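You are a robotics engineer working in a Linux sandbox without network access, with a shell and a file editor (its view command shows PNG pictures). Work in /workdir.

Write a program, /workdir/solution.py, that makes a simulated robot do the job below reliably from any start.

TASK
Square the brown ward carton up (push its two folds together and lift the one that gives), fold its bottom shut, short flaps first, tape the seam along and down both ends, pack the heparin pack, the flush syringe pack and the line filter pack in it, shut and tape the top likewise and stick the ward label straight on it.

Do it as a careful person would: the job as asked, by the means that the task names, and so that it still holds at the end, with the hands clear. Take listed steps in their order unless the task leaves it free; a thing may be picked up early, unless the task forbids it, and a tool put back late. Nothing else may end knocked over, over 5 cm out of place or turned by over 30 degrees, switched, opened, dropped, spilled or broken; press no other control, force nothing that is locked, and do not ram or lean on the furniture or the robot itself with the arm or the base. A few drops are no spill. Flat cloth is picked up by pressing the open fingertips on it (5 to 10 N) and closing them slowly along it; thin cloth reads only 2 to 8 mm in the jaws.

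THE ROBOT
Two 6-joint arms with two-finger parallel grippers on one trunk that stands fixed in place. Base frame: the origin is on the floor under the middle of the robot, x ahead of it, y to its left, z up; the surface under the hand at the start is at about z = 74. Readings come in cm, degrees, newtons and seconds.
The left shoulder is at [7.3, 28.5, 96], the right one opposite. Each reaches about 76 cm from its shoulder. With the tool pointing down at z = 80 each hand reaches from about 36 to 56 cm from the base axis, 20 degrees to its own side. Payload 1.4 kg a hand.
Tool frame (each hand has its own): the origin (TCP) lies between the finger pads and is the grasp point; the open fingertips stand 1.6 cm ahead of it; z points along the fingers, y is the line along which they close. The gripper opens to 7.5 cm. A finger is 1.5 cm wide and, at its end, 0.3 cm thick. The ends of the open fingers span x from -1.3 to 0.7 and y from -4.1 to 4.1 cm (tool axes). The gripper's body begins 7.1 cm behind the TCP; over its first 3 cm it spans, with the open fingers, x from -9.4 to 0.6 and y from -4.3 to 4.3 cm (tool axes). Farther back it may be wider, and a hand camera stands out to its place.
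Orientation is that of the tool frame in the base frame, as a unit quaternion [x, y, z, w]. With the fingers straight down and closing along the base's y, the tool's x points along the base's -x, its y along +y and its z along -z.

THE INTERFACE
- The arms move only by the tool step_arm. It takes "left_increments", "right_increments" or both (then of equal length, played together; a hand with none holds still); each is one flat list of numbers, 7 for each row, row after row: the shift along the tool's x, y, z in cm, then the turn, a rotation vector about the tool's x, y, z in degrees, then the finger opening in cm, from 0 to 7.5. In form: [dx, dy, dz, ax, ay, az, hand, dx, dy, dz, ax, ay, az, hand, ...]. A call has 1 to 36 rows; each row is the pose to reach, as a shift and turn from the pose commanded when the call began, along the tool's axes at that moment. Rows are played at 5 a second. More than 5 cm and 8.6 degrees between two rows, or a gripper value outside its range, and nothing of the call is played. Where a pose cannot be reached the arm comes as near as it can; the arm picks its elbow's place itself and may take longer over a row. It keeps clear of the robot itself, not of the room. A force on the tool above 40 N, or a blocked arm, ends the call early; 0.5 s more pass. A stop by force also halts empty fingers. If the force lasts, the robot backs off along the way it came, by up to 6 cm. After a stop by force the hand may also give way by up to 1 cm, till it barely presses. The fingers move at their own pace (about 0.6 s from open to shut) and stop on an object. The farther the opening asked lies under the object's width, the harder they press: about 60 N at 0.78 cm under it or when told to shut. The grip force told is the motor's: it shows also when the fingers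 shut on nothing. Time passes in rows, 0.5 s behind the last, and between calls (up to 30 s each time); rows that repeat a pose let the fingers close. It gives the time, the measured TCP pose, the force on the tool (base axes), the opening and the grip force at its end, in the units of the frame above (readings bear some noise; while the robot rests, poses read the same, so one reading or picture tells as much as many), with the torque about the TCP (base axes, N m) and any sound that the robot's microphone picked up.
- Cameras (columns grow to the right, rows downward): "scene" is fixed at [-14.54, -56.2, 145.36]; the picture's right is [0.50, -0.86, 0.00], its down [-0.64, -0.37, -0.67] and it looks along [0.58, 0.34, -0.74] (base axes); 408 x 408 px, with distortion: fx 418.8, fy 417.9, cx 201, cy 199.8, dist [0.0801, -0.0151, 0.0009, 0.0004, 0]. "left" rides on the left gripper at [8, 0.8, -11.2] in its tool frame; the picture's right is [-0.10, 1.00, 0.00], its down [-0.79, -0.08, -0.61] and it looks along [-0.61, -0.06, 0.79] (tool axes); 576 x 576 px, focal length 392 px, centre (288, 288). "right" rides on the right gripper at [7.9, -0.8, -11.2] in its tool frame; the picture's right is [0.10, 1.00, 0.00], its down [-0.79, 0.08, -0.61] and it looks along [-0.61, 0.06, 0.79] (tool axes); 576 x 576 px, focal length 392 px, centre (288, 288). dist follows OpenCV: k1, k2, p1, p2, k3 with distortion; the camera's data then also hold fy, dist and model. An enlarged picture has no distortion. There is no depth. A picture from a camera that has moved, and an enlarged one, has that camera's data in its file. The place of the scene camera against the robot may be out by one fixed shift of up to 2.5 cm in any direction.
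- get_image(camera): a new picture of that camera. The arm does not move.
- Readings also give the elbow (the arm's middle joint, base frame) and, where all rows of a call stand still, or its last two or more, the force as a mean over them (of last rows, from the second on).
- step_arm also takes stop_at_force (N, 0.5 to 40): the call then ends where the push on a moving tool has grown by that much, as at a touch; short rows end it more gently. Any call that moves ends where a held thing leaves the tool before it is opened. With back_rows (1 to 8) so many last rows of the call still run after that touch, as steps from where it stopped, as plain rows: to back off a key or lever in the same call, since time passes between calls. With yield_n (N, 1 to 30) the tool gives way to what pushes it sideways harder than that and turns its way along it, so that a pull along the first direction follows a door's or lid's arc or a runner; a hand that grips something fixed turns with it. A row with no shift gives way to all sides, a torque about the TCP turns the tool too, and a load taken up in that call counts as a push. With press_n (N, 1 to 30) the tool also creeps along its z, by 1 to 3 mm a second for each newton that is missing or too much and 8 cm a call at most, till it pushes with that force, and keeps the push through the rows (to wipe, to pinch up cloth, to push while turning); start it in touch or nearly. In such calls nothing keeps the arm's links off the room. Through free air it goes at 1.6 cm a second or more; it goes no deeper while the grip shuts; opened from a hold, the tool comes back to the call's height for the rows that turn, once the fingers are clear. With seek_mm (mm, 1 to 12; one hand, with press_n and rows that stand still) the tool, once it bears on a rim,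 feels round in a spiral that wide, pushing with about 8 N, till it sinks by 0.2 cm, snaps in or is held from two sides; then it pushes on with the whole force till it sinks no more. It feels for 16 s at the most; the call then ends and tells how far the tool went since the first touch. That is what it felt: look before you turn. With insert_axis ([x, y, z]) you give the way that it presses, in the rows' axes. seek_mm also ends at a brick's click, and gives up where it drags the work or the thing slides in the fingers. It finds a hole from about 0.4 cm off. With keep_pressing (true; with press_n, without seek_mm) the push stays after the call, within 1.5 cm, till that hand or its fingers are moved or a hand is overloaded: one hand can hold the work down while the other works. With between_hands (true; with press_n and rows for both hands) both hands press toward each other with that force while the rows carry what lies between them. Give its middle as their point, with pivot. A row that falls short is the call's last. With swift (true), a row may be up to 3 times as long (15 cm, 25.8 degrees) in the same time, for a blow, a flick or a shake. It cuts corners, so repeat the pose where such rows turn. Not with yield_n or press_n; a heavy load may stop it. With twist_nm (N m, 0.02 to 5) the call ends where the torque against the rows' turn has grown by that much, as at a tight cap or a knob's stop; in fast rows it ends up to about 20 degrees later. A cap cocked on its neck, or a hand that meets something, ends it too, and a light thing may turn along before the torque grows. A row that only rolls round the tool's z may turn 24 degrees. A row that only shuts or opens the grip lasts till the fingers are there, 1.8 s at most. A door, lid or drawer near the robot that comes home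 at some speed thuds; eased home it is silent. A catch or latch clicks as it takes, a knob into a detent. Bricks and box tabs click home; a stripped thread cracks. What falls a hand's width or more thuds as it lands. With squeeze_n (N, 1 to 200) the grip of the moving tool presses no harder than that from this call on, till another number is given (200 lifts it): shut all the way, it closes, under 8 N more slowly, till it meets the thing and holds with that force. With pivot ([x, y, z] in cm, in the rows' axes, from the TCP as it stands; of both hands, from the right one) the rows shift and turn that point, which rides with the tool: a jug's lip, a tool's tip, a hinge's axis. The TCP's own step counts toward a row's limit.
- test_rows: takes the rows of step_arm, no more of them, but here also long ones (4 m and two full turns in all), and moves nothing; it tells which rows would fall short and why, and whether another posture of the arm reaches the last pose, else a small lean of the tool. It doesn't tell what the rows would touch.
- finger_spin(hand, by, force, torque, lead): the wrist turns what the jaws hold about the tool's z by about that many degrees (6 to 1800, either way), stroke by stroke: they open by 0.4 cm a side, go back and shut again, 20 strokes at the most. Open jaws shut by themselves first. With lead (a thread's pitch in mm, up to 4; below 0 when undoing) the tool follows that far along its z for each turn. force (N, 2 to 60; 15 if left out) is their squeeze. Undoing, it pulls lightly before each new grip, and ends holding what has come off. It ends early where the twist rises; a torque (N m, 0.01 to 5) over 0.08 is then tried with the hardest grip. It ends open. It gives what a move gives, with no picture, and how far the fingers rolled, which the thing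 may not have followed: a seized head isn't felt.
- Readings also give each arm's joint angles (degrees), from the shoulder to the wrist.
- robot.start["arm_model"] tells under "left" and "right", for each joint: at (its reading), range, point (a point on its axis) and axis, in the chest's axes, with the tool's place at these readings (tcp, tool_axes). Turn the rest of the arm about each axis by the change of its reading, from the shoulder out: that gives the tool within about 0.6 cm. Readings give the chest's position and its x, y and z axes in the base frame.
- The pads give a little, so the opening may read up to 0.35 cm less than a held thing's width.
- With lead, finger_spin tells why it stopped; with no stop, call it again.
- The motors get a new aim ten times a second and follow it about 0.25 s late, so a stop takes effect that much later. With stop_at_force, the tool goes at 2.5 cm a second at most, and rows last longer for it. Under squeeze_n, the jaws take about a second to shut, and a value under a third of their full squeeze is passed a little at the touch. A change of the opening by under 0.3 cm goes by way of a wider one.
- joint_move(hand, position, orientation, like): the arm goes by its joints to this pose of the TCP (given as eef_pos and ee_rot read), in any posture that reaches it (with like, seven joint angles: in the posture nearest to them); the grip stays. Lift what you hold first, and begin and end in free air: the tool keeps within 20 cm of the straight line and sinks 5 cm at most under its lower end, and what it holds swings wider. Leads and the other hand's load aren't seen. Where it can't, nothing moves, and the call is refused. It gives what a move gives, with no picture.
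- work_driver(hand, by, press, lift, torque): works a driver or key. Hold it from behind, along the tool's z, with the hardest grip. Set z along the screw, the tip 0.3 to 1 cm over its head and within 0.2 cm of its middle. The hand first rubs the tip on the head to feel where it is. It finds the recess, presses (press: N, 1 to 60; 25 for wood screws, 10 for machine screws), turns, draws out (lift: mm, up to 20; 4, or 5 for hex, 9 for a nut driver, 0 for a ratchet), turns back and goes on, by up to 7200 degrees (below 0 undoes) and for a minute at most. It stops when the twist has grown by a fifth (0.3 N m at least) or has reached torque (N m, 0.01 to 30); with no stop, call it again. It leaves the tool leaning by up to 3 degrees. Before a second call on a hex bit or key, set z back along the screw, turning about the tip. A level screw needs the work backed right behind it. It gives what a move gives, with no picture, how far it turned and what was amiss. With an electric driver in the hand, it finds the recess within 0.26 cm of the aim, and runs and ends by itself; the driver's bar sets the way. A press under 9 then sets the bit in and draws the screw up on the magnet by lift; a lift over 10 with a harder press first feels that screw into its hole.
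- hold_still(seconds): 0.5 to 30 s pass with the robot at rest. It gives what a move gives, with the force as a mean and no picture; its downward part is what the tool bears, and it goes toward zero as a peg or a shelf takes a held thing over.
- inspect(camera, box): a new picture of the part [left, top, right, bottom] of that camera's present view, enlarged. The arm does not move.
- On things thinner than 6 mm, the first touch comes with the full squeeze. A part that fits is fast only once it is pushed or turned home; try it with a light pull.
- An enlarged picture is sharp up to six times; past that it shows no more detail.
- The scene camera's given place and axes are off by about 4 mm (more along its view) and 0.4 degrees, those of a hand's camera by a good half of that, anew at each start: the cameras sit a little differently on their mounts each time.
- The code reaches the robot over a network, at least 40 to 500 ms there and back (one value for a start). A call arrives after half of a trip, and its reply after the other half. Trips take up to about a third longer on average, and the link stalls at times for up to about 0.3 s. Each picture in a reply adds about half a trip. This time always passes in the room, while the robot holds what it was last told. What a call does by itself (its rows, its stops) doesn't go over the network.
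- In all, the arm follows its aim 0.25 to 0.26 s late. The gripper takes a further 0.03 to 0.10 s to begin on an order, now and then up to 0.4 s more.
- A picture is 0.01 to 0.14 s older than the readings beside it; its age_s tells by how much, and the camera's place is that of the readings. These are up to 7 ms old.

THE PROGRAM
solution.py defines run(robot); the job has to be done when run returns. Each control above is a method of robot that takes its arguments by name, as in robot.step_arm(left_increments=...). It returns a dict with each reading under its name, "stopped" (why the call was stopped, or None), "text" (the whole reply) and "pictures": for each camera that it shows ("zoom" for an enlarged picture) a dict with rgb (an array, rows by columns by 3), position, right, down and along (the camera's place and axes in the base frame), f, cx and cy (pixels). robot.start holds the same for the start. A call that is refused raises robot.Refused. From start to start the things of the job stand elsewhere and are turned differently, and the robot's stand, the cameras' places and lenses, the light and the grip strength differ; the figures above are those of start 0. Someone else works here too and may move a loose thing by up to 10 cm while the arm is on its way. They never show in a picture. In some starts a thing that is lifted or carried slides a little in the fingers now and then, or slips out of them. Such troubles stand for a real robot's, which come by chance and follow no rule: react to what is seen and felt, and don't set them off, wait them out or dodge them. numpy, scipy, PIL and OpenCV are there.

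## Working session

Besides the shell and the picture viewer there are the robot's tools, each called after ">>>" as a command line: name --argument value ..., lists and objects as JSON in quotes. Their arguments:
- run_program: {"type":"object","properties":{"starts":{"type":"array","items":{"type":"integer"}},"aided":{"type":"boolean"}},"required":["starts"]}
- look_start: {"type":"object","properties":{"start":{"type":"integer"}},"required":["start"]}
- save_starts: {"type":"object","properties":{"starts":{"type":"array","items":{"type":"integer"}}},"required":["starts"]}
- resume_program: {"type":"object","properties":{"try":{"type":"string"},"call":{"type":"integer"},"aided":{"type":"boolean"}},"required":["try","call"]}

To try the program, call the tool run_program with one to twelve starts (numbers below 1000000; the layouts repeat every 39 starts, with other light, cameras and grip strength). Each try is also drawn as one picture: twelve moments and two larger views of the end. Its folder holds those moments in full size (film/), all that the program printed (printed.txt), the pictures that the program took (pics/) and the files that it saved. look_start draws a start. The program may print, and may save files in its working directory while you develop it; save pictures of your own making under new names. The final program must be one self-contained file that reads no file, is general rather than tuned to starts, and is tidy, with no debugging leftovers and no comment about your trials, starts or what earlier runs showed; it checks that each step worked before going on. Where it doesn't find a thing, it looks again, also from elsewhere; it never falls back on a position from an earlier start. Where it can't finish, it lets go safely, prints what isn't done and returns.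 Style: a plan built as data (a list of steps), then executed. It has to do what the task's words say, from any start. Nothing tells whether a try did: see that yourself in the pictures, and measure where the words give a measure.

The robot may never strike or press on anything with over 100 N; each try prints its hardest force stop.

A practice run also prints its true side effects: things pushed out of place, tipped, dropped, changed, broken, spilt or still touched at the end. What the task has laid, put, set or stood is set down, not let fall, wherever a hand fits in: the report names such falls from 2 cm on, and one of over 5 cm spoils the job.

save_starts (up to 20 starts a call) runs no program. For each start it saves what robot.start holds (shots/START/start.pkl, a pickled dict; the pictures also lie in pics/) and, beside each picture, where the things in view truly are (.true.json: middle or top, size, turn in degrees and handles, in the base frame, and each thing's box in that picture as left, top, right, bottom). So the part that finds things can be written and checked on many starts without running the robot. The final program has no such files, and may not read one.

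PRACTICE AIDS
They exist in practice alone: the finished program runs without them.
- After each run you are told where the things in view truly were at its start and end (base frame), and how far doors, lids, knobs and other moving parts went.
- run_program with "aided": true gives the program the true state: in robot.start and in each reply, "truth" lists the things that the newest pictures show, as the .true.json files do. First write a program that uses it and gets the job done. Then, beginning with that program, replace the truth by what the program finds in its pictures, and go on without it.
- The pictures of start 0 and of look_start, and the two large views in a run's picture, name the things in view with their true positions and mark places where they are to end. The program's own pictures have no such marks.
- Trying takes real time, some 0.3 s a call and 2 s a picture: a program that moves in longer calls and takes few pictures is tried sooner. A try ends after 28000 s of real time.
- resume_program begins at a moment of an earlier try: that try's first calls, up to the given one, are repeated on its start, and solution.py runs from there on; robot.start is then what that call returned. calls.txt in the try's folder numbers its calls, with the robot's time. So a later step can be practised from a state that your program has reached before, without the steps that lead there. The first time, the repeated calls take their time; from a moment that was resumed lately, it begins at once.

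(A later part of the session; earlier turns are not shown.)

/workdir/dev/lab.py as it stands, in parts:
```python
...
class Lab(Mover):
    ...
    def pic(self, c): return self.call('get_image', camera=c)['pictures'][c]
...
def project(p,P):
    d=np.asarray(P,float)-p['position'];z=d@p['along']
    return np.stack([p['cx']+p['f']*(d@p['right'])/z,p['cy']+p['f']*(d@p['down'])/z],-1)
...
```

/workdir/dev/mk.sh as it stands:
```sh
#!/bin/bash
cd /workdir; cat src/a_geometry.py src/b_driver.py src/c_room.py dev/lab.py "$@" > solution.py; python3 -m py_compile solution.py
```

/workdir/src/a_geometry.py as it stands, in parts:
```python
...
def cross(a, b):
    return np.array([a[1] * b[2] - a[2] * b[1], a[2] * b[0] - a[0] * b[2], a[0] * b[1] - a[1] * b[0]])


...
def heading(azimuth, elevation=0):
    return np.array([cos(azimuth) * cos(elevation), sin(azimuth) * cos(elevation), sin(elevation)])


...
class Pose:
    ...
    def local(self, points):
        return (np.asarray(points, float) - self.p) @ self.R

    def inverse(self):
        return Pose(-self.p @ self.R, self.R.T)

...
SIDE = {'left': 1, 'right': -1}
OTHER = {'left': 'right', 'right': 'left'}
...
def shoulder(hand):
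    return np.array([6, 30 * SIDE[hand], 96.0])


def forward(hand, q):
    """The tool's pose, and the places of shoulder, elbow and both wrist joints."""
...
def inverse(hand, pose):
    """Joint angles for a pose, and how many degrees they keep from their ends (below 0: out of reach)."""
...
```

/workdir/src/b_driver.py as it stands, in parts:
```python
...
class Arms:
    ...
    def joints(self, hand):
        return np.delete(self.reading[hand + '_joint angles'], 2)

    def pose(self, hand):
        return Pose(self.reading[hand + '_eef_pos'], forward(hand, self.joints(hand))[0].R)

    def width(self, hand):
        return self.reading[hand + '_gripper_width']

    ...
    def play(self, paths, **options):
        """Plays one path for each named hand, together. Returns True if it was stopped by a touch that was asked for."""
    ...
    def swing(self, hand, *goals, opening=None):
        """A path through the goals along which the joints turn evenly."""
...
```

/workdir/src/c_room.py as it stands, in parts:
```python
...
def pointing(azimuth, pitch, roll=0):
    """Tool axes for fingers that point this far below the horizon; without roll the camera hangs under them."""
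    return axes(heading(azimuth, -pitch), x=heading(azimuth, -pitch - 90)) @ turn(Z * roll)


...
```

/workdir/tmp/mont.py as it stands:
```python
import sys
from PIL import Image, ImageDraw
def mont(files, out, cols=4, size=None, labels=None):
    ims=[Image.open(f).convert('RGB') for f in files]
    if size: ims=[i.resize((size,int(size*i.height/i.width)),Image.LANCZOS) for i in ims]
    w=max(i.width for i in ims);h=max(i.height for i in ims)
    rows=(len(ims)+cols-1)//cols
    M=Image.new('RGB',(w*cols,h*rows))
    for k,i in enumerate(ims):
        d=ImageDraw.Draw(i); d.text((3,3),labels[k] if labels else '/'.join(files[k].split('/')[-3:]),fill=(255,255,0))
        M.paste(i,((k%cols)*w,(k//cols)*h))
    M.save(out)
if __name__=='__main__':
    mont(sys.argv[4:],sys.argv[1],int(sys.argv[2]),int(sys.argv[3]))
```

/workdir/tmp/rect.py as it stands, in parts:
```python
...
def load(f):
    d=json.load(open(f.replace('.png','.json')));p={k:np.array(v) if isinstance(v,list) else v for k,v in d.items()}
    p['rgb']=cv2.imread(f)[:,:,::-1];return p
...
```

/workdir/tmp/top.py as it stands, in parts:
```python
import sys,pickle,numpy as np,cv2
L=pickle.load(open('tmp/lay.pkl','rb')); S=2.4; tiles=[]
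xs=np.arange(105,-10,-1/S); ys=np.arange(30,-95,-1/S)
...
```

```bash
cd /workdir; cat > tmp/env.py <<'E'
import sys,pickle,os
os.chdir('/workdir')
import glob as _g
exec(''.join(open(f).read() for f in sorted(_g.glob('src/*.py'))+['dev/lab.py']))
E
python3 - <<'E'
exec(open('/workdir/tmp/env.py').read())
Q={h:np.array([np.delete(pickle.load(open(f'shots/{n}/start.pkl','rb'))[h+'_joint angles'],2) for n in range(39)]) for h in SIDE}
for h in SIDE:
    P=np.array([forward(h,q)[0].p for q in Q[h]]); print(h,Q[h].min(0),Q[h].max(0),P.min(0),P.max(0))
for pitch in (110,100,90,80,70,60):
    out=[]
    for r in (15,20,25,30,35,40,45):
        zs=[z for z in range(90,135) if inverse('right',Pose([6+r,-30,z],pointing(0,pitch)))[1]>4]
        out.append((r,max(zs)) if zs else None)
    print(pitch,out)
st=pickle.load(open('shots/3/start.pkl','rb')); print({k:(v if k!='rgb' else v.shape) for k,v in st['pictures']['left'].items()}); print(st['arm_model']['left'].keys() if hasattr(st['arm_model']['left'],'keys') else 1)
for n in (0,3,9,20,31):
    st=pickle.load(open(f'shots/{n}/start.pkl','rb'))
    for h in SIDE:
        p=st['pictures'][h]; T=Pose(st[h+'_eef_pos'],forward(h,np.delete(st[h+'_joint angles'],2))[0].R); print(n,h,T.local(p['position']),T.R.T@p['along'],p['f'],p['rgb'].shape[0],end='; ')
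    print()
E
python3 tmp/mont.py tmp/m.png 6 300 $(for n in 0 4 7 11 13 24; do echo shots/$n/pics/000_right.png; done)  $(for n in 0 4 7 11 13 24; do echo shots/$n/pics/000_left.png; done)
```

```text
left [ 6.5  1.  64.2 69.8 89.6  6.3] [ 53.   34.9 109.2  84.4  90.4  52.8] [26.66 -3.93 95.54] [32.52 26.81 98.73]
right [-20.5 -10.1  79.9  69.6  89.6 -20.1] [ 46.1  24.7 114.6  84.7  90.3  45.8] [ 23.86 -41.81  95.51] [ 39.85  -3.48 101.96]
110 [(15, 95), (20, 95), (25, 93), (30, 90), None, None, None]
100 [(15, 98), (20, 98), (25, 97), (30, 95), (35, 92), None, None]
90 [(15, 100), (20, 101), (25, 101), (30, 100), (35, 98), (40, 95), None]
80 [(15, 103), (20, 105), (25, 105), (30, 105), (35, 104), (40, 101), (45, 97)]
70 [(15, 106), (20, 108), (25, 109), (30, 110), (35, 109), (40, 107), (45, 104)]
60 [(15, 110), (20, 112), (25, 114), (30, 114), (35, 114), (40, 112), (45, 110)]
{'position': array([ 19.2 ,  -1.5 , 106.76]), 'right': array([ 0.1 ,  0.99, -0.01]), 'down': array([ 0.79, -0.08,  0.61]), 'along': array([ 0.61, -0.07, -0.79]), 'f': 391.8, 'cx': 288.0, 'cy': 288.0, 'age_s': 0.042, 'rgb': (576, 576, 3)}
dict_keys(['at', 'range', 'point', 'axis', 'slides', 'tcp', 'tool_axes'])
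0 left [  8.06   0.82 -11.12] [-0.61 -0.06  0.79] 391.8 576; 0 right [  7.93  -0.85 -11.2 ] [-0.61  0.06  0.79] 391.8 576; 
3 left [  8.01   0.69 -11.11] [-0.61 -0.06  0.79] 391.8 576; 3 right [  7.92  -0.77 -11.19] [-0.61  0.06  0.79] 391.8 576; 
9 left [  7.92   0.86 -11.17] [-0.61 -0.06  0.79] 391.8 576; 9 right [  7.99  -0.78 -11.18] [-0.61  0.06  0.79] 391.8 576; 
20 left [  7.85   0.84 -11.12] [-0.61 -0.06  0.79] 391.8 576; 20 right [  8.01  -0.78 -11.16] [-0.61  0.06  0.79] 391.8 576; 
31 left [  7.98   0.68 -11.12] [-0.61 -0.06  0.79] 391.8 576; 31 right [  7.92  -0.76 -11.15] [-0.61  0.06  0.79] 391.8 576; 
```

View /workdir/tmp/m.png

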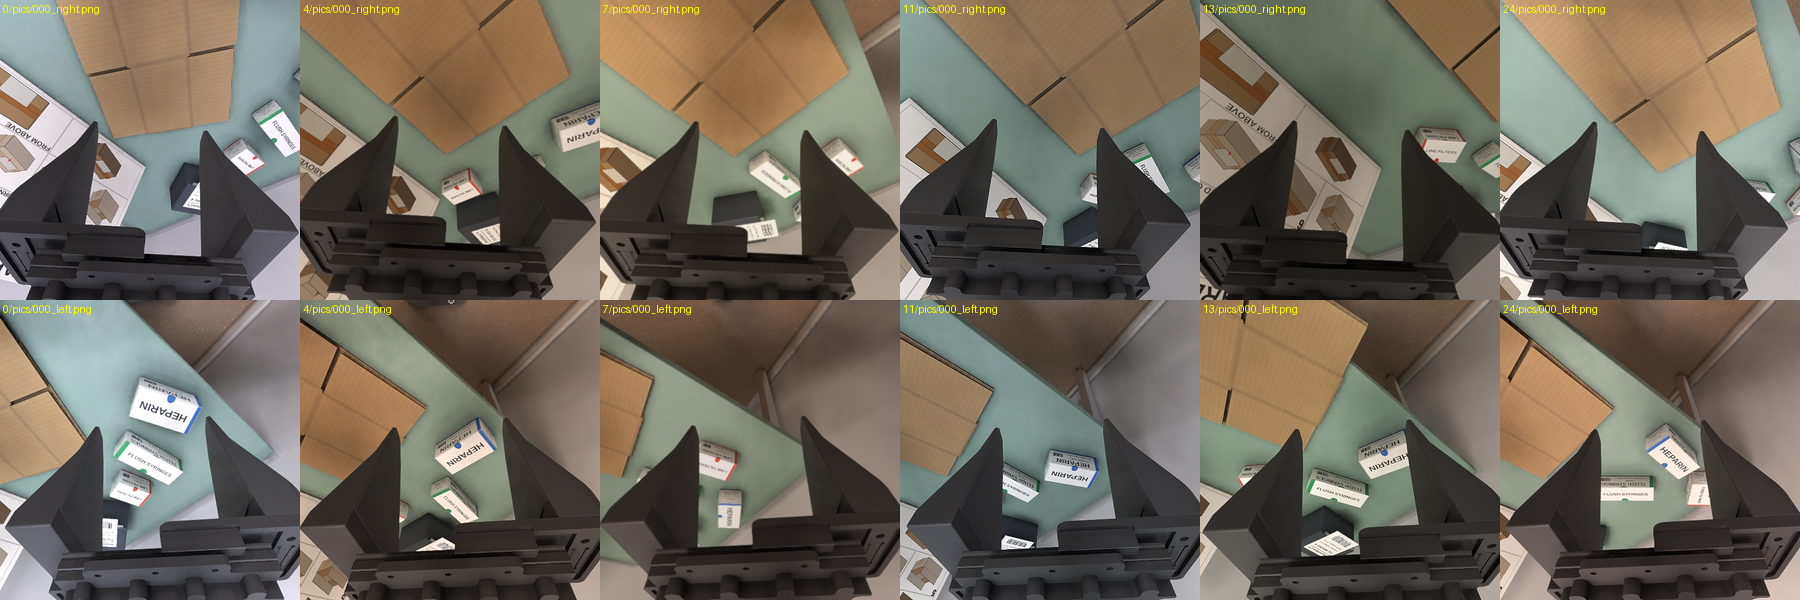

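```bash
cd /workdir; cat > dev/v1.py <<'E'
def post(h,a,r,z,p): return Pose(shoulder(h)*[1,1,0]+heading(a)*r+Z*z,pointing(a,p))
def trial(b):
    D=[]
    def shot(h):
        p=b.pic(h); D.append(dict(hand=h,pic={k:v for k,v in p.items() if k!='rgb'},jpg=cv2.imencode('.png',p['rgb'])[1],tcp=(b.pose(h).p,b.pose(h).R),q=b.joints(h),other=b.joints(OTHER[h]),width=b.width(h)))
    b.play({h:b.swing(h,P,opening=0) for h,P in (('left',post('left',10,28,108,70)),('right',post('right',-10,24,104,78)))})
    for v in ((-110,22,100,88),(-60,22,100,88),(-10,22,100,88),(35,24,100,88),(20,33,110,66),(-30,33,110,66)):
        b.play({'right':b.swing('right',post('right',*v))}); shot('right')
    b.play({'right':b.swing('right',post('right',-70,26,104,78)),'left':b.swing('left',post('left',-15,38,106,68))}); shot('left')
    b.play({'left':b.swing('left',post('left',-52,38,106,68))}); shot('left')
    b.pic('scene')
    for d in D: d.pop('jpg')
    pickle.dump(dict(views=D,truth=b.T),open('data.pkl','wb'))
E
dev/mk.sh dev/v1.py; python3 dev/dry.py 22; python3 dev/dry.py 17; rm -f data.pkl
```

```text
dry run clean 18 calls
dry run clean 18 calls
```

>>> run_program --starts '[4,13,27]' --aided true

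```text
start 4: the program ran to its end; ended at 20 s after 18 calls; force stops 0; side effects: none; picture: runs/050_start4/film.png
truly, at the start (base frame, cm): brown ward carton middle [36.5, -16.7, 74.2], turned -132.0 degrees; heparin pack middle [41.7, 6.1, 76.1], turned -56.0 degrees; brown ward carton inside top [33.0, -13.5, 81.8], turned -132.0 degrees; flush syringe pack middle [57.6, 3.6, 75.8], turned 30.0 degrees; line filter pack middle [61.0, -12.5, 76.0], turned -48.0 degrees; ward label middle [69.7, -1.9, 81.5], turned -142.0 degrees; brown ward carton left wall middle [38.9, -14.1, 74.8], turned to 2.0 degrees (shut 90.0, open 0.0); brown ward carton back wall middle [26.5, -27.8, 75.1], turned to 178.0 degrees (shut 90.0, open 0.0); brown ward carton front top flap middle [43.3, -22.8, 74.2], turned to 0.0 degrees (shut 90.0, open 0.0); brown ward carton left top flap middle [45.4, -19.9, 74.8], turned to 0.0 degrees (shut 90.0, open 0.0); brown ward carton front bottom flap middle [29.8, -10.5, 74.2], turned to 0.0 degrees (shut 90.0, open 0.0); brown ward carton left bottom flap middle [32.4, -8.2, 74.8], turned to 0.0 degrees (shut 90.0, open 0.0); brown ward carton back top flap middle [33.2, -33.9, 75.1], turned to 0.0 degrees (shut 90.0, open 0.0); brown ward carton back bottom flap middle [19.7, -21.6, 75.1], turned to 0.0 degrees (shut 90.0, open 0.0); carton leaflet middle [60.8, -38.6, 87.3], turned -133.0 degrees; red tape gun middle [13.4, -49.9, 76.9], turned -58.0 degrees
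truly, at the end (base frame, cm): brown ward carton middle [36.5, -16.7, 74.2], turned -132.0 degrees; heparin pack middle [41.7, 6.1, 76.1], turned -56.0 degrees; brown ward carton inside top [33.0, -13.5, 81.8], turned -132.0 degrees; flush syringe pack middle [57.6, 3.6, 75.8], turned 30.0 degrees; line filter pack middle [61.0, -12.5, 76.0], turned -48.0 degrees; ward label middle [69.7, -1.9, 81.5], turned -142.0 degrees; red tape gun middle [13.4, -49.9, 76.9], turned -58.0 degrees; green band vial middle [5.7, -66.5, 77.5], turned -125.0 degrees; blue band vial middle [0.2, -61.0, 77.5], turned -165.0 degrees; brown ward carton left bottom flap middle [32.4, -8.2, 74.8], turned to 0.0 degrees (shut 90.0, open 0.0); brown ward carton front bottom flap middle [29.8, -10.5, 74.2], turned to 0.0 degrees (shut 90.0, open 0.0); yellow band vial middle [-5.3, -55.5, 77.5], turned -105.0 degrees; brown ward carton left wall middle [38.9, -14.1, 74.8], turned to 2.0 degrees (shut 90.0, open 0.0); brown ward carton back bottom flap middle [19.7, -21.6, 75.1], turned to 0.0 degrees (shut 90.0, open 0.0); brown ward carton left top flap middle [45.4, -19.9, 74.8], turned to 0.0 degrees (shut 90.0, open 0.0); brown ward carton back top flap middle [33.2, -33.9, 75.1], turned to 0.0 degrees (shut 90.0, open 0.0)
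truly, parts that move: brown ward carton left wall turns from 90 (shut) to 0 (open) degrees: 2 at the start, 2 to 2 on the way, 2 at the end; brown ward carton back wall turns from 90 (shut) to 0 (open) degrees: 178 at the start, 178 to 178 on the way, 178 at the end; brown ward carton front top flap turns from 90 (shut) to 0 (open) degrees: 0 at the start, 0 to 0 on the way, 0 at the end; brown ward carton left top flap turns from 90 (shut) to 0 (open) degrees: 0 at the start, 0 to 0 on the way, 0 at the end; brown ward carton front bottom flap turns from 90 (shut) to 0 (open) degrees: 0 at the start, 0 to 0 on the way, 0 at the end; brown ward carton left bottom flap turns from 90 (shut) to 0 (open) degrees: 0 at the start, 0 to 0 on the way, 0 at the end; brown ward carton back top flap turns from 90 (shut) to 0 (open) degrees: 0 at the start, 0 to 0 on the way, 0 at the end; brown ward carton back bottom flap turns from 90 (shut) to 0 (open) degrees: 0 at the start, 0 to 0 on the way, 0 at the end

start 13: the program ran to its end; ended at 23 s after 18 calls; force stops 0; side effects: none; picture: runs/050_start13/film.png
truly, at the start (base frame, cm): brown ward carton middle [32.4, -4.9, 74.2], turned -125.0 degrees; heparin pack middle [49.1, 13.8, 76.1], turned -67.0 degrees; brown ward carton inside top [28.5, -2.3, 81.8], turned -125.0 degrees; flush syringe pack middle [58.2, 2.9, 75.8], turned 62.0 degrees; line filter pack middle [53.8, -12.9, 76.0], turned 91.0 degrees; ward label middle [72.4, -0.4, 81.5], turned -145.0 degrees; brown ward carton left bottom flap middle [27.1, 2.9, 74.8], turned to 0.0 degrees (shut 90.0, open 0.0); brown ward carton back top flap middle [31.4, -22.4, 75.1], turned to 0.0 degrees (shut 90.0, open 0.0);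 brown ward carton left wall middle [34.3, -2.0, 74.8], turned to 2.0 degrees (shut 90.0, open 0.0); carton leaflet middle [55.1, -43.4, 87.3], turned -134.0 degrees; brown ward carton front bottom flap middle [24.8, 0.3, 74.2], turned to 0.0 degrees (shut 90.0, open 0.0); brown ward carton left top flap middle [41.6, -7.0, 74.8], turned to 0.0 degrees (shut 90.0, open 0.0); brown ward carton back wall middle [23.9, -17.3, 75.1], turned to 178.0 degrees (shut 90.0, open 0.0); brown ward carton front top flap middle [39.9, -10.1, 74.2], turned to 0.0 degrees (shut 90.0, open 0.0); red tape gun middle [18.3, -40.9, 76.9], turned -43.0 degrees; brown ward carton back bottom flap middle [16.3, -12.1, 75.1], turned to 0.0 degrees (shut 90.0, open 0.0)
truly, at the end (base frame, cm): heparin pack middle [49.1, 13.8, 76.1], turned -67.0 degrees; brown ward carton inside top [28.5, -2.3, 81.8], turned -125.0 degrees; flush syringe pack middle [58.2, 2.9, 75.8], turned 62.0 degrees; line filter pack middle [53.8, -12.9, 76.0], turned 91.0 degrees; ward label middle [72.4, -0.4, 81.5], turned -145.0 degrees; green band vial middle [9.3, -63.0, 77.5], turned -125.0 degrees; blue band vial middle [3.7, -57.5, 77.5], turned -165.0 degrees; red tape gun middle [18.3, -40.9, 76.9], turned -43.0 degrees; brown ward carton left bottom flap middle [27.1, 2.9, 74.8], turned to 0.0 degrees (shut 90.0, open 0.0); brown ward carton left wall middle [34.3, -2.0, 74.8], turned to 2.0 degrees (shut 90.0, open 0.0); brown ward carton front bottom flap middle [24.8, 0.3, 74.2], turned to 0.0 degrees (shut 90.0, open 0.0); brown ward carton left top flap middle [41.6, -7.0, 74.8], turned to 0.0 degrees (shut 90.0, open 0.0); brown ward carton front top flap middle [39.9, -10.1, 74.2], turned to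 0.0 degrees (shut 90.0, open 0.0); brown ward carton back bottom flap middle [16.3, -12.1, 75.1], turned to 0.0 degrees (shut 90.0, open 0.0); brown ward carton back wall middle [23.9, -17.3, 75.1], turned to 178.0 degrees (shut 90.0, open 0.0); brown ward carton back top flap middle [31.4, -22.4, 75.1], turned to 0.0 degrees (shut 90.0, open 0.0)
truly, parts that move: brown ward carton left bottom flap turns from 90 (shut) to 0 (open) degrees: 0 at the start, 0 to 0 on the way, 0 at the end; brown ward carton back top flap turns from 90 (shut) to 0 (open) degrees: 0 at the start, 0 to 0 on the way, 0 at the end; brown ward carton left wall turns from 90 (shut) to 0 (open) degrees: 2 at the start, 2 to 2 on the way, 2 at the end; brown ward carton front bottom flap turns from 90 (shut) to 0 (open) degrees: 0 at the start, 0 to 0 on the way, 0 at the end; brown ward carton left top flap turns from 90 (shut) to 0 (open) degrees: 0 at the start, 0 to 0 on the way, 0 at the end; brown ward carton back wall turns from 90 (shut) to 0 (open) degrees: 178 at the start, 178 to 178 on the way, 178 at the end; brown ward carton front top flap turns from 90 (shut) to 0 (open) degrees: 0 at the start, 0 to 0 on the way, 0 at the end; brown ward carton back bottom flap turns from 90 (shut) to 0 (open) degrees: 0 at the start, 0 to 0 on the way, 0 at the end

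start 27: the program ran to its end; ended at 3 s after 1 calls; force stops 0; side effects: none; picture: runs/050_start27/film.png
truly, at the start (base frame, cm): brown ward carton middle [48.2, -28.9, 74.2], turned -142.0 degrees; heparin pack middle [48.9, -6.4, 76.1], turned -54.0 degrees; brown ward carton inside top [45.3, -25.2, 81.8], turned -142.0 degrees; flush syringe pack middle [58.8, -11.5, 75.8], turned -139.0 degrees; line filter pack middle [62.5, -18.8, 76.0], turned -136.0 degrees; ward label middle [77.5, -25.9, 81.5], turned -135.0 degrees; brown ward carton back bottom flap middle [30.7, -30.9, 75.1], turned to 0.0 degrees (shut 90.0, open 0.0); brown ward carton back wall middle [36.3, -38.1, 75.1], turned to 178.0 degrees (shut 90.0, open 0.0); brown ward carton back top flap middle [41.9, -45.3, 75.1], turned to 0.0 degrees (shut 90.0, open 0.0); brown ward carton front bottom flap middle [42.6, -21.7, 74.2], turned to 0.0 degrees (shut 90.0, open 0.0); brown ward carton left bottom flap middle [45.6, -19.9, 74.8], turned to 0.0 degrees (shut 90.0, open 0.0); brown ward carton left wall middle [51.0, -26.8, 74.8], turned to 2.0 degrees (shut 90.0, open 0.0); brown ward carton front top flap middle [53.8, -36.1, 74.2], turned to 0.0 degrees (shut 90.0, open 0.0); brown ward carton left top flap middle [56.3, -33.7, 74.8], turned to 0.0 degrees (shut 90.0, open 0.0); red tape gun middle [22.2, -58.8, 76.9], turned -48.0 degrees; carton leaflet middle [62.5, -63.4, 87.3], turned -137.0 degrees
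truly, at the end (base frame, cm): brown ward carton middle [48.2, -28.9, 74.2], turned -142.0 degrees; heparin pack middle [48.9, -6.4, 76.1], turned -54.0 degrees; brown ward carton inside top [45.3, -25.2, 81.8], turned -142.0 degrees; flush syringe pack middle [58.8, -11.5, 75.8], turned -139.0 degrees; line filter pack middle [62.5, -18.8, 76.0], turned -136.0 degrees; ward label middle [77.5, -25.9, 81.5], turned -135.0 degrees; brown ward carton back bottom flap middle [30.7, -30.9, 75.1], turned to 0.0 degrees (shut 90.0, open 0.0); brown ward carton back wall middle [36.3, -38.1, 75.1], turned to 178.0 degrees (shut 90.0, open 0.0); brown ward carton back top flap middle [41.9, -45.3, 75.1], turned to 0.0 degrees (shut 90.0, open 0.0); brown ward carton front bottom flap middle [42.6, -21.7, 74.2], turned to 0.0 degrees (shut 90.0, open 0.0); brown ward carton left bottom flap middle [45.6, -19.9, 74.8], turned to 0.0 degrees (shut 90.0, open 0.0); brown ward carton left wall middle [51.0, -26.8, 74.8], turned to 2.0 degrees (shut 90.0, open 0.0); red tape gun middle [22.2, -58.8, 76.9], turned -48.0 degrees; brown ward carton front top flap middle [53.8, -36.1, 74.2], turned to 0.0 degrees (shut 90.0, open 0.0); brown ward carton left top flap middle [56.3, -33.7, 74.8], turned to 0.0 degrees (shut 90.0, open 0.0)
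truly, parts that move: brown ward carton back bottom flap turns from 90 (shut) to 0 (open) degrees: 0 at the start, 0 to 0 on the way, 0 at the end; brown ward carton back wall turns from 90 (shut) to 0 (open) degrees: 178 at the start, 178 to 178 on the way, 178 at the end; brown ward carton back top flap turns from 90 (shut) to 0 (open) degrees: 0 at the start, 0 to 0 on the way, 0 at the end; brown ward carton front bottom flap turns from 90 (shut) to 0 (open) degrees: 0 at the start, 0 to 0 on the way, 0 at the end; brown ward carton left bottom flap turns from 90 (shut) to 0 (open) degrees: 0 at the start, 0 to 0 on the way, 0 at the end; brown ward carton left wall turns from 90 (shut) to 0 (open) degrees: 2 at the start, 2 to 2 on the way, 2 at the end; brown ward carton front top flap turns from 90 (shut) to 0 (open) degrees: 0 at the start, 0 to 0 on the way, 0 at the end; brown ward carton left top flap turns from 90 (shut) to 0 (open) degrees: 0 at the start, 0 to 0 on the way, 0 at the end
  ! 1 ['the left forearm leant on something, up to 11 N']
TROUBLE 1 stopped in row 10 (left hand): the arm was blocked; the commanded pose is now the measured one
```

```bash
cd /workdir; ls runs/050*; python3 tmp/mont.py tmp/m.png 8 240 $(ls runs/05[0-2]*/pics/*.png | grep -v '000_\|scene')
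```

```text
runs/050_start13:
calls.txt
data.pkl
film
film.png
pics
printed.txt
solution.py

runs/050_start27:
calls.txt
film
film.png
pics
printed.txt
solution.py

runs/050_start4:
calls.txt
data.pkl
film
film.png
pics
printed.txt
solution.py
```

View /workdir/tmp/m.png

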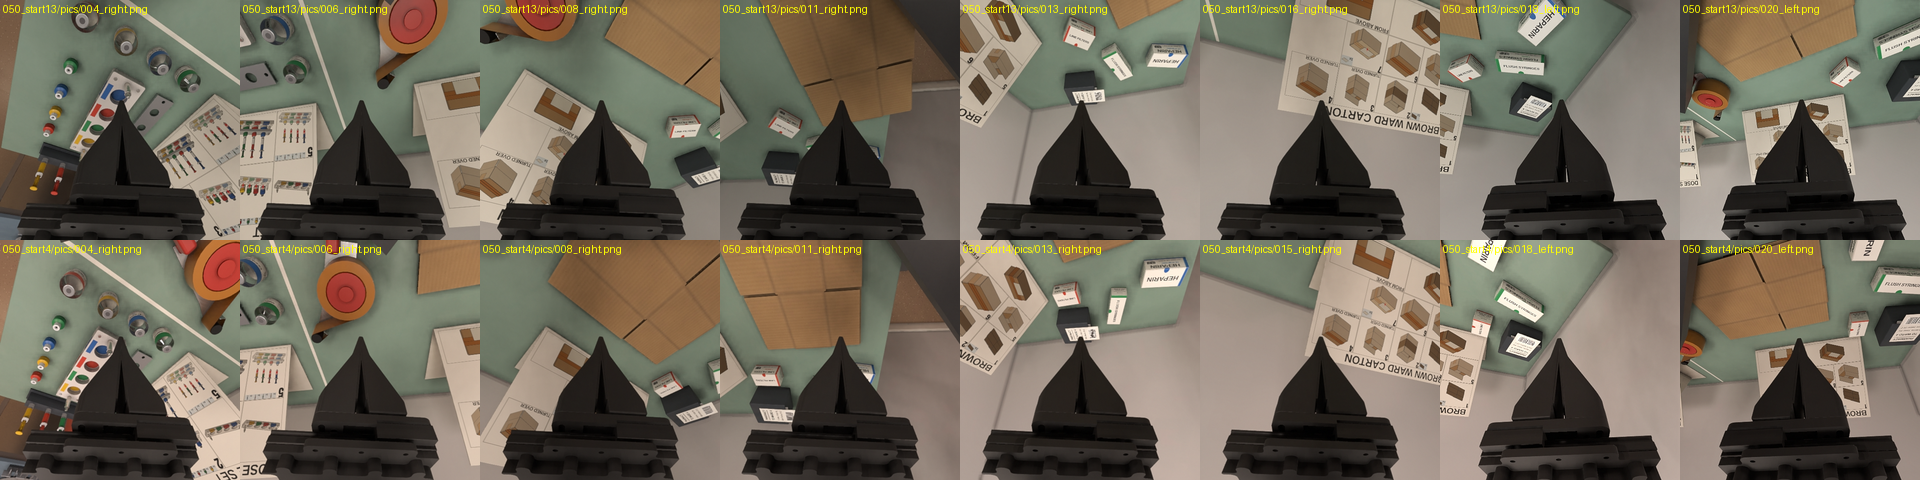

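```bash
cd /workdir; python3 - <<'E'
exec(open('/workdir/tmp/env.py').read())
L=pickle.load(open('tmp/lay.pkl','rb')); rows=[]; H=np.zeros((300,300))
for n in range(39):
    st=pickle.load(open(f'shots/{n}/start.pkl','rb')); t=L[n]['inside']; u=heading(t['yaw']+180); v=cross(Z,u); C=np.array(t['top'])-4.7*v-7.5*u; C[2]=75
    for h in ('left','right'):
        p=st['pictures'][h]; im=cv2.GaussianBlur(p['rgb'].astype('f4'),(0,0),1.2)+2; lg=np.log(im); U=lg[...,0]-lg[...,1]; V=lg[...,2]-lg[...,1]
        m=(2*lg[...,1]-lg[...,0]-lg[...,2]>.12)&(U<-.03)&(im[...,1]>60); m[450:]=0
        if m.sum()<3000: continue
        tu,tv,tg=np.median(U[m]),np.median(V[m]),np.median(im[...,1][m])
        P=np.array([C+u*i+v*j for i in range(-14,15) for j in range(-8,9)]); px=project(p,P).astype(int); px=px[(px[:,0]>0)&(px[:,0]<576)&(px[:,1]>0)&(px[:,1]<220)]
        k=(im[...,1]>45); k[450:]=0
        H+=np.histogram2d((V-tv)[k],(U-tu)[k],300,[[-1.2,.8],[-.6,1.4]])[0]
        if len(px)<20: continue
        f=lambda A:np.median(A[px[:,1],px[:,0]]); g=(slice(330,400),slice(60,130)) 
        rows.append([tu,tv,tg,f(U)-tu,f(V)-tv,f(im[...,1])/tg,np.percentile(im[470:500,200:400,1],90)/tg])
R=np.array(rows); print(R.mean(0),R.std(0),R.min(0),R.max(0),sep='\n')
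im=cv2.resize((np.log1p(H)/np.log1p(H.max())*255).astype('u1'),(900,900),interpolation=0); im=cv2.applyColorMap(im,cv2.COLORMAP_TURBO)
for k in range(0,20,2):
    cv2.putText(im,f'{k/10-.6:.1f}',(k*45,15),0,.5,(255,255,255)); cv2.putText(im,f'{k/10-1.2:.1f}',(0,k*45+5),0,.5,(255,255,255))
cv2.imwrite('tmp/m.png',im[100:800])
E
```

```text
[ -0.12  -0.09 145.42   0.37  -0.25   0.85   0.65]
[ 0.03  0.04 17.93  0.01  0.01  0.07  0.34]
[ -0.19  -0.17 100.92   0.34  -0.27   0.72   0.26]
[ -0.06   0.01 192.19   0.39  -0.24   1.02   1.61]
```

```bash
cd /workdir && ls && ls src dev tmp && wc -l src/*.py dev/*.py && cat src/a_geometry.py
```

```text
__pycache__
dev
pics
runs
shots
solution.py
src
start0
tmp
dev:
base.py
build.sh
dry.py
e1.py
e2.py
e3.py
e4.py
e5.py
e6.py
e7.py
e8.py
e9.py
f1.py
f2.py
f3.py
f4.py
f5.py
f6.py
f7.py
f8.py
flip.py
fold.py
fold2.py
fold3.py
g1.py
g2.py
g3.py
gun.py
kin.py
kin0.py
l1.py
l2.py
lab.py
mk.sh
p1.py
p2.py
p3.py
s1.py
s2.py
s3.py
s4.py
t1.py
t2.py
t3.py
t4.py
twist.py
v1.py

src:
a_geometry.py
b_driver.py
c_room.py

tmp:
draw.py
env.py
gunreach.py
last.sh
lay.pkl
lay.py
m.png
m2.png
m3.png
map1.py
mont.py
p.sh
plan.py
pre.py
r1.py
rect.py
self.py
top.py
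  194 src/a_geometry.py
  115 src/b_driver.py
   97 src/c_room.py
  155 dev/base.py
   37 dev/dry.py
   21 dev/e1.py
   18 dev/e2.py
   39 dev/e3.py
   42 dev/e4.py
   43 dev/e5.py
   21 dev/e6.py
   20 dev/e7.py
   21 dev/e8.py
   15 dev/e9.py
   41 dev/f1.py
   21 dev/f2.py
   17 dev/f3.py
   21 dev/f4.py
   24 dev/f5.py
    4 dev/f6.py
    7 dev/f7.py
    6 dev/f8.py
   31 dev/flip.py
   24 dev/fold.py
   11 dev/fold2.py
   16 dev/fold3.py
   26 dev/g1.py
   19 dev/g2.py
   16 dev/g3.py
   46 dev/gun.py
   54 dev/kin.py
   20 dev/kin0.py
    8 dev/l1.py
   18 dev/l2.py
   94 dev/lab.py
    8 dev/p1.py
   20 dev/p2.py
    9 dev/p3.py
   34 dev/s1.py
   34 dev/s2.py
   19 dev/s3.py
   18 dev/s4.py
   10 dev/t1.py
   15 dev/t2.py
   16 dev/t3.py
   15 dev/t4.py
   23 dev/twist.py
   13 dev/v1.py
 1596 total
import cv2
import numpy as np
from scipy import ndimage
from scipy.optimize import least_squares

# ---------------------------------------------------------------- geometry (cm, degrees, newtons)

X, Y, Z = np.eye(3)
ZERO = np.zeros(3)
TABLE = 74.0


def unit(v):
    v = np.asarray(v, float)
    return v / np.linalg.norm(v)


def cross(a, b):
    return np.array([a[1] * b[2] - a[2] * b[1], a[2] * b[0] - a[0] * b[2], a[0] * b[1] - a[1] * b[0]])


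def sin(deg):
    return np.sin(np.radians(deg))


def cos(deg):
    return np.cos(np.radians(deg))


def wrap(deg, period=360):
    return (deg + period / 2) % period - period / 2


def bearing(v):
    return np.degrees(np.arctan2(v[1], v[0]))


def heading(azimuth, elevation=0):
    return np.array([cos(azimuth) * cos(elevation), sin(azimuth) * cos(elevation), sin(elevation)])


def turn(vector):
    """Rotation matrix of a rotation vector."""
    return cv2.Rodrigues(np.radians(np.asarray(vector, float)))[0]


def turn_vector(R):
    return np.degrees(cv2.Rodrigues(np.ascontiguousarray(R))[0].ravel())


def axes(z, x=None, y=None):
    """A frame with this z axis, and its x or y axis as near as can be to the given one."""
    z = unit(z)
    if x is None:
        x = cross(y, z)
    x = unit(x - z * np.dot(x, z))
    return np.column_stack([x, cross(z, x), z])


class Pose:
    def __init__(self, p=ZERO, R=np.eye(3)):
        self.p, self.R = np.array(p, float), np.array(R, float)

    def __matmul__(self, other):
        return Pose(self.at(other.p), self.R @ other.R)

    def __add__(self, shift):
        return Pose(self.p + shift, self.R)

    def __sub__(self, shift):
        return Pose(self.p - shift, self.R)

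    def at(self, *points):
        """Local points in the outer frame."""
        return np.asarray(points[0] if len(points) == 1 else points, float) @ self.R.T + self.p

    def local(self, points):
        return (np.asarray(points, float) - self.p) @ self.R

    def inverse(self):
        return Pose(-self.p @ self.R, self.R.T)

    def turned(self, vector, about):
        R = turn(vector)
        return Pose(about + R @ (self.p - about), R @ self.R)

    def toward(self, other, share):
        return Pose(self.p + (other.p - self.p) * share, self.R @ turn(turn_vector(self.R.T @ other.R) * share))

    def gap(self, other):
        return np.linalg.norm(other.p - self.p), np.linalg.norm(turn_vector(self.R.T @ other.R))

    @property
    def yaw(self):
        return bearing(self.R[:, 0])


def level(x, y, z, yaw):
    return Pose([x, y, z], turn(Z * yaw))


def placing(point, R, at):
    """The pose with axes R whose local point 'at' lies on the given point."""
    return Pose(point - R @ at, R)


# ---------------------------------------------------------------- the arms

SIDE = {'left': 1, 'right': -1}
OTHER = {'left': 'right', 'right': 'left'}
LIMITS = np.array([[-148, 173], [-88, 118], [2, 175], [-88, 88], [2, 178], [-118, 118]], float)
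STIFFNESS = np.array([400, 400, 300, 14, 14, 10.0])
FLANGE = np.array([[0, 0, 1], [0, 1, 0], [-1, 0, 0]], float)
OPEN = 7.5
TIP = np.array([-0.3, 0, 1.6])


def shoulder(hand):
    return np.array([6, 30 * SIDE[hand], 96.0])


def forward(hand, q):
    """The tool's pose, and the places of shoulder, elbow and both wrist joints."""
    s = SIDE[hand]
    R = turn(Z * -s * q[0])
    joints = [shoulder(hand) + R @ [2, 0, 0]]
    for angle, link in ((q[1], [0, 0, 26.4]), (q[2] - 90, [24.5, 0, 6]), (q[3], [7.4, 0, 0])):
        R = R @ turn(Y * angle)
        joints.append(joints[-1] + R @ link)
    R = R @ turn(Z * s * (q[4] - 90)) @ turn(X * -s * q[5])
    return Pose(joints[-1] + R @ [16.63, 0, -4.4], R @ FLANGE), joints


def inverse(hand, pose):
    """Joint angles for a pose, and how many degrees they keep from their ends (below 0: out of reach)."""
    s, upper, fore = SIDE[hand], 26.4, 25.22
    w = pose.at(-4.4, 0, -16.63) - shoulder(hand)
    azimuth = bearing(w)
    R = turn(Z * -azimuth) @ pose.R @ FLANGE.T
    yaw = np.degrees(np.arcsin(np.clip(R[1, 0], -1, 1)))
    pitch = (bearing([R[0, 0], -R[2, 0]]) + 90) % 360 - 90
    R = turn(Z * -yaw) @ turn(Y * -pitch) @ R
    out, up = np.hypot(w[0], w[1]) - 2 - 7.4 * cos(pitch), w[2] + 7.4 * sin(pitch)
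    span = np.hypot(out, up)
    bend = np.degrees(np.arccos(np.clip((span ** 2 - upper ** 2 - fore ** 2) / (2 * upper * fore), -1, 1)))
    lean = bearing([up, out]) - bearing([upper + fore * cos(bend), fore * sin(bend)])
    q = np.array([-s * azimuth, lean, bend + 13.76, pitch - lean - bend + 76.24, 90 + s * yaw, -s * bearing(R[1:, 1])])
    return q, min((q - LIMITS[:, 0]).min(), (LIMITS[:, 1] - q).min(), 8 * (upper + fore - span))


def jacobian(hand, q):
    """Shift and turn of the tool for one degree of each joint."""
    here = forward(hand, q)[0]
    moved = [forward(hand, q + step)[0] for step in np.eye(6) * 0.05]
    return np.array([np.r_[m.p - here.p, turn_vector(m.R @ here.R.T)] for m in moved]).T / 0.05


def pushing(hand, pose, force, at=TIP, twist=ZERO):
    """The pose to command so that the soft arm, standing at 'pose', pushes with this force at a point of the tool."""
    q = inverse(hand, pose)[0]
    torque = jacobian(hand, q).T @ np.r_[np.asarray(force) * 0.573, cross(pose.R @ at, force) * 0.01 + twist]
    return forward(hand, q + np.degrees(torque / STIFFNESS))[0]


def hand_balls(opening):
    """Balls (x, y, z, radius) in the tool frame that fill fingers, gripper and camera."""
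    finger = [(-0.3, 0.15, 1.4, 0.2), (0.2, 0.3, 0, 0.4), (-1.2, 0.3, 0, 0.4), (0.1, 0.5, -2.7, 0.5), (-3, 0.6, -1.8, 0.6),
              (-5.2, 0.5, -3.2, 0.5), (-3, 1, -4, 1), (0, 0.6, -5.6, 0.6), (-8.8, 0.6, -6, 0.6), (-4.4, 1.1, -5.6, 1.2)]
    balls = [(x, s * (opening / 2 + y), z, r) for x, y, z, r in finger for s in (1, -1)]
    balls += [(x, y, -8.6, 1.6) for x in (-7.9, -4.4, -0.9) for y in (-2.8, 0, 2.8)]
    return np.array(balls + [(-4.4, 0, -12.5, 3.3), (2, 0, -11.8, 1.2), (5, 0, -11.8, 1.2), (8.6, 0, -12, 2.3)])


def arm_balls(hand, pose, opening):
    """Balls in the base frame that fill the hand and the arm from its elbow on."""
    balls = hand_balls(opening)
    _, elbow, pitch, yaw = forward(hand, inverse(hand, pose)[0])[1]
    links = [(*yaw, 3.9), (*pitch, 4)] + [(*(pitch + (elbow - pitch) * share), 3.5) for share in (0.25, 0.5, 0.75, 1)]
    return np.vstack([np.column_stack([pose.at(balls[:, :3]), balls[:, 3]]), links])


class Box:
    def __init__(self, pose, size):
        self.pose, self.size = pose, np.array(size, float)

    def distance(self, balls):
        beyond = np.abs(self.pose.local(balls[:, :3])) - self.size / 2
        return (np.linalg.norm(np.maximum(beyond, 0), axis=1) + np.minimum(beyond.max(axis=1), 0) - balls[:, 3]).min()


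TRUNK = {'crossbar': Box(Pose([4.25, 0, 81.7]), (26.5, 88, 8.5)),
         'mast': Box(Pose([-3, 0, 120]), (10, 10, 80)),
         'left base': Box(Pose([6, 30, 91]), (12, 12, 16)),
         'right base': Box(Pose([6, -30, 91]), (12, 12, 16))}
```

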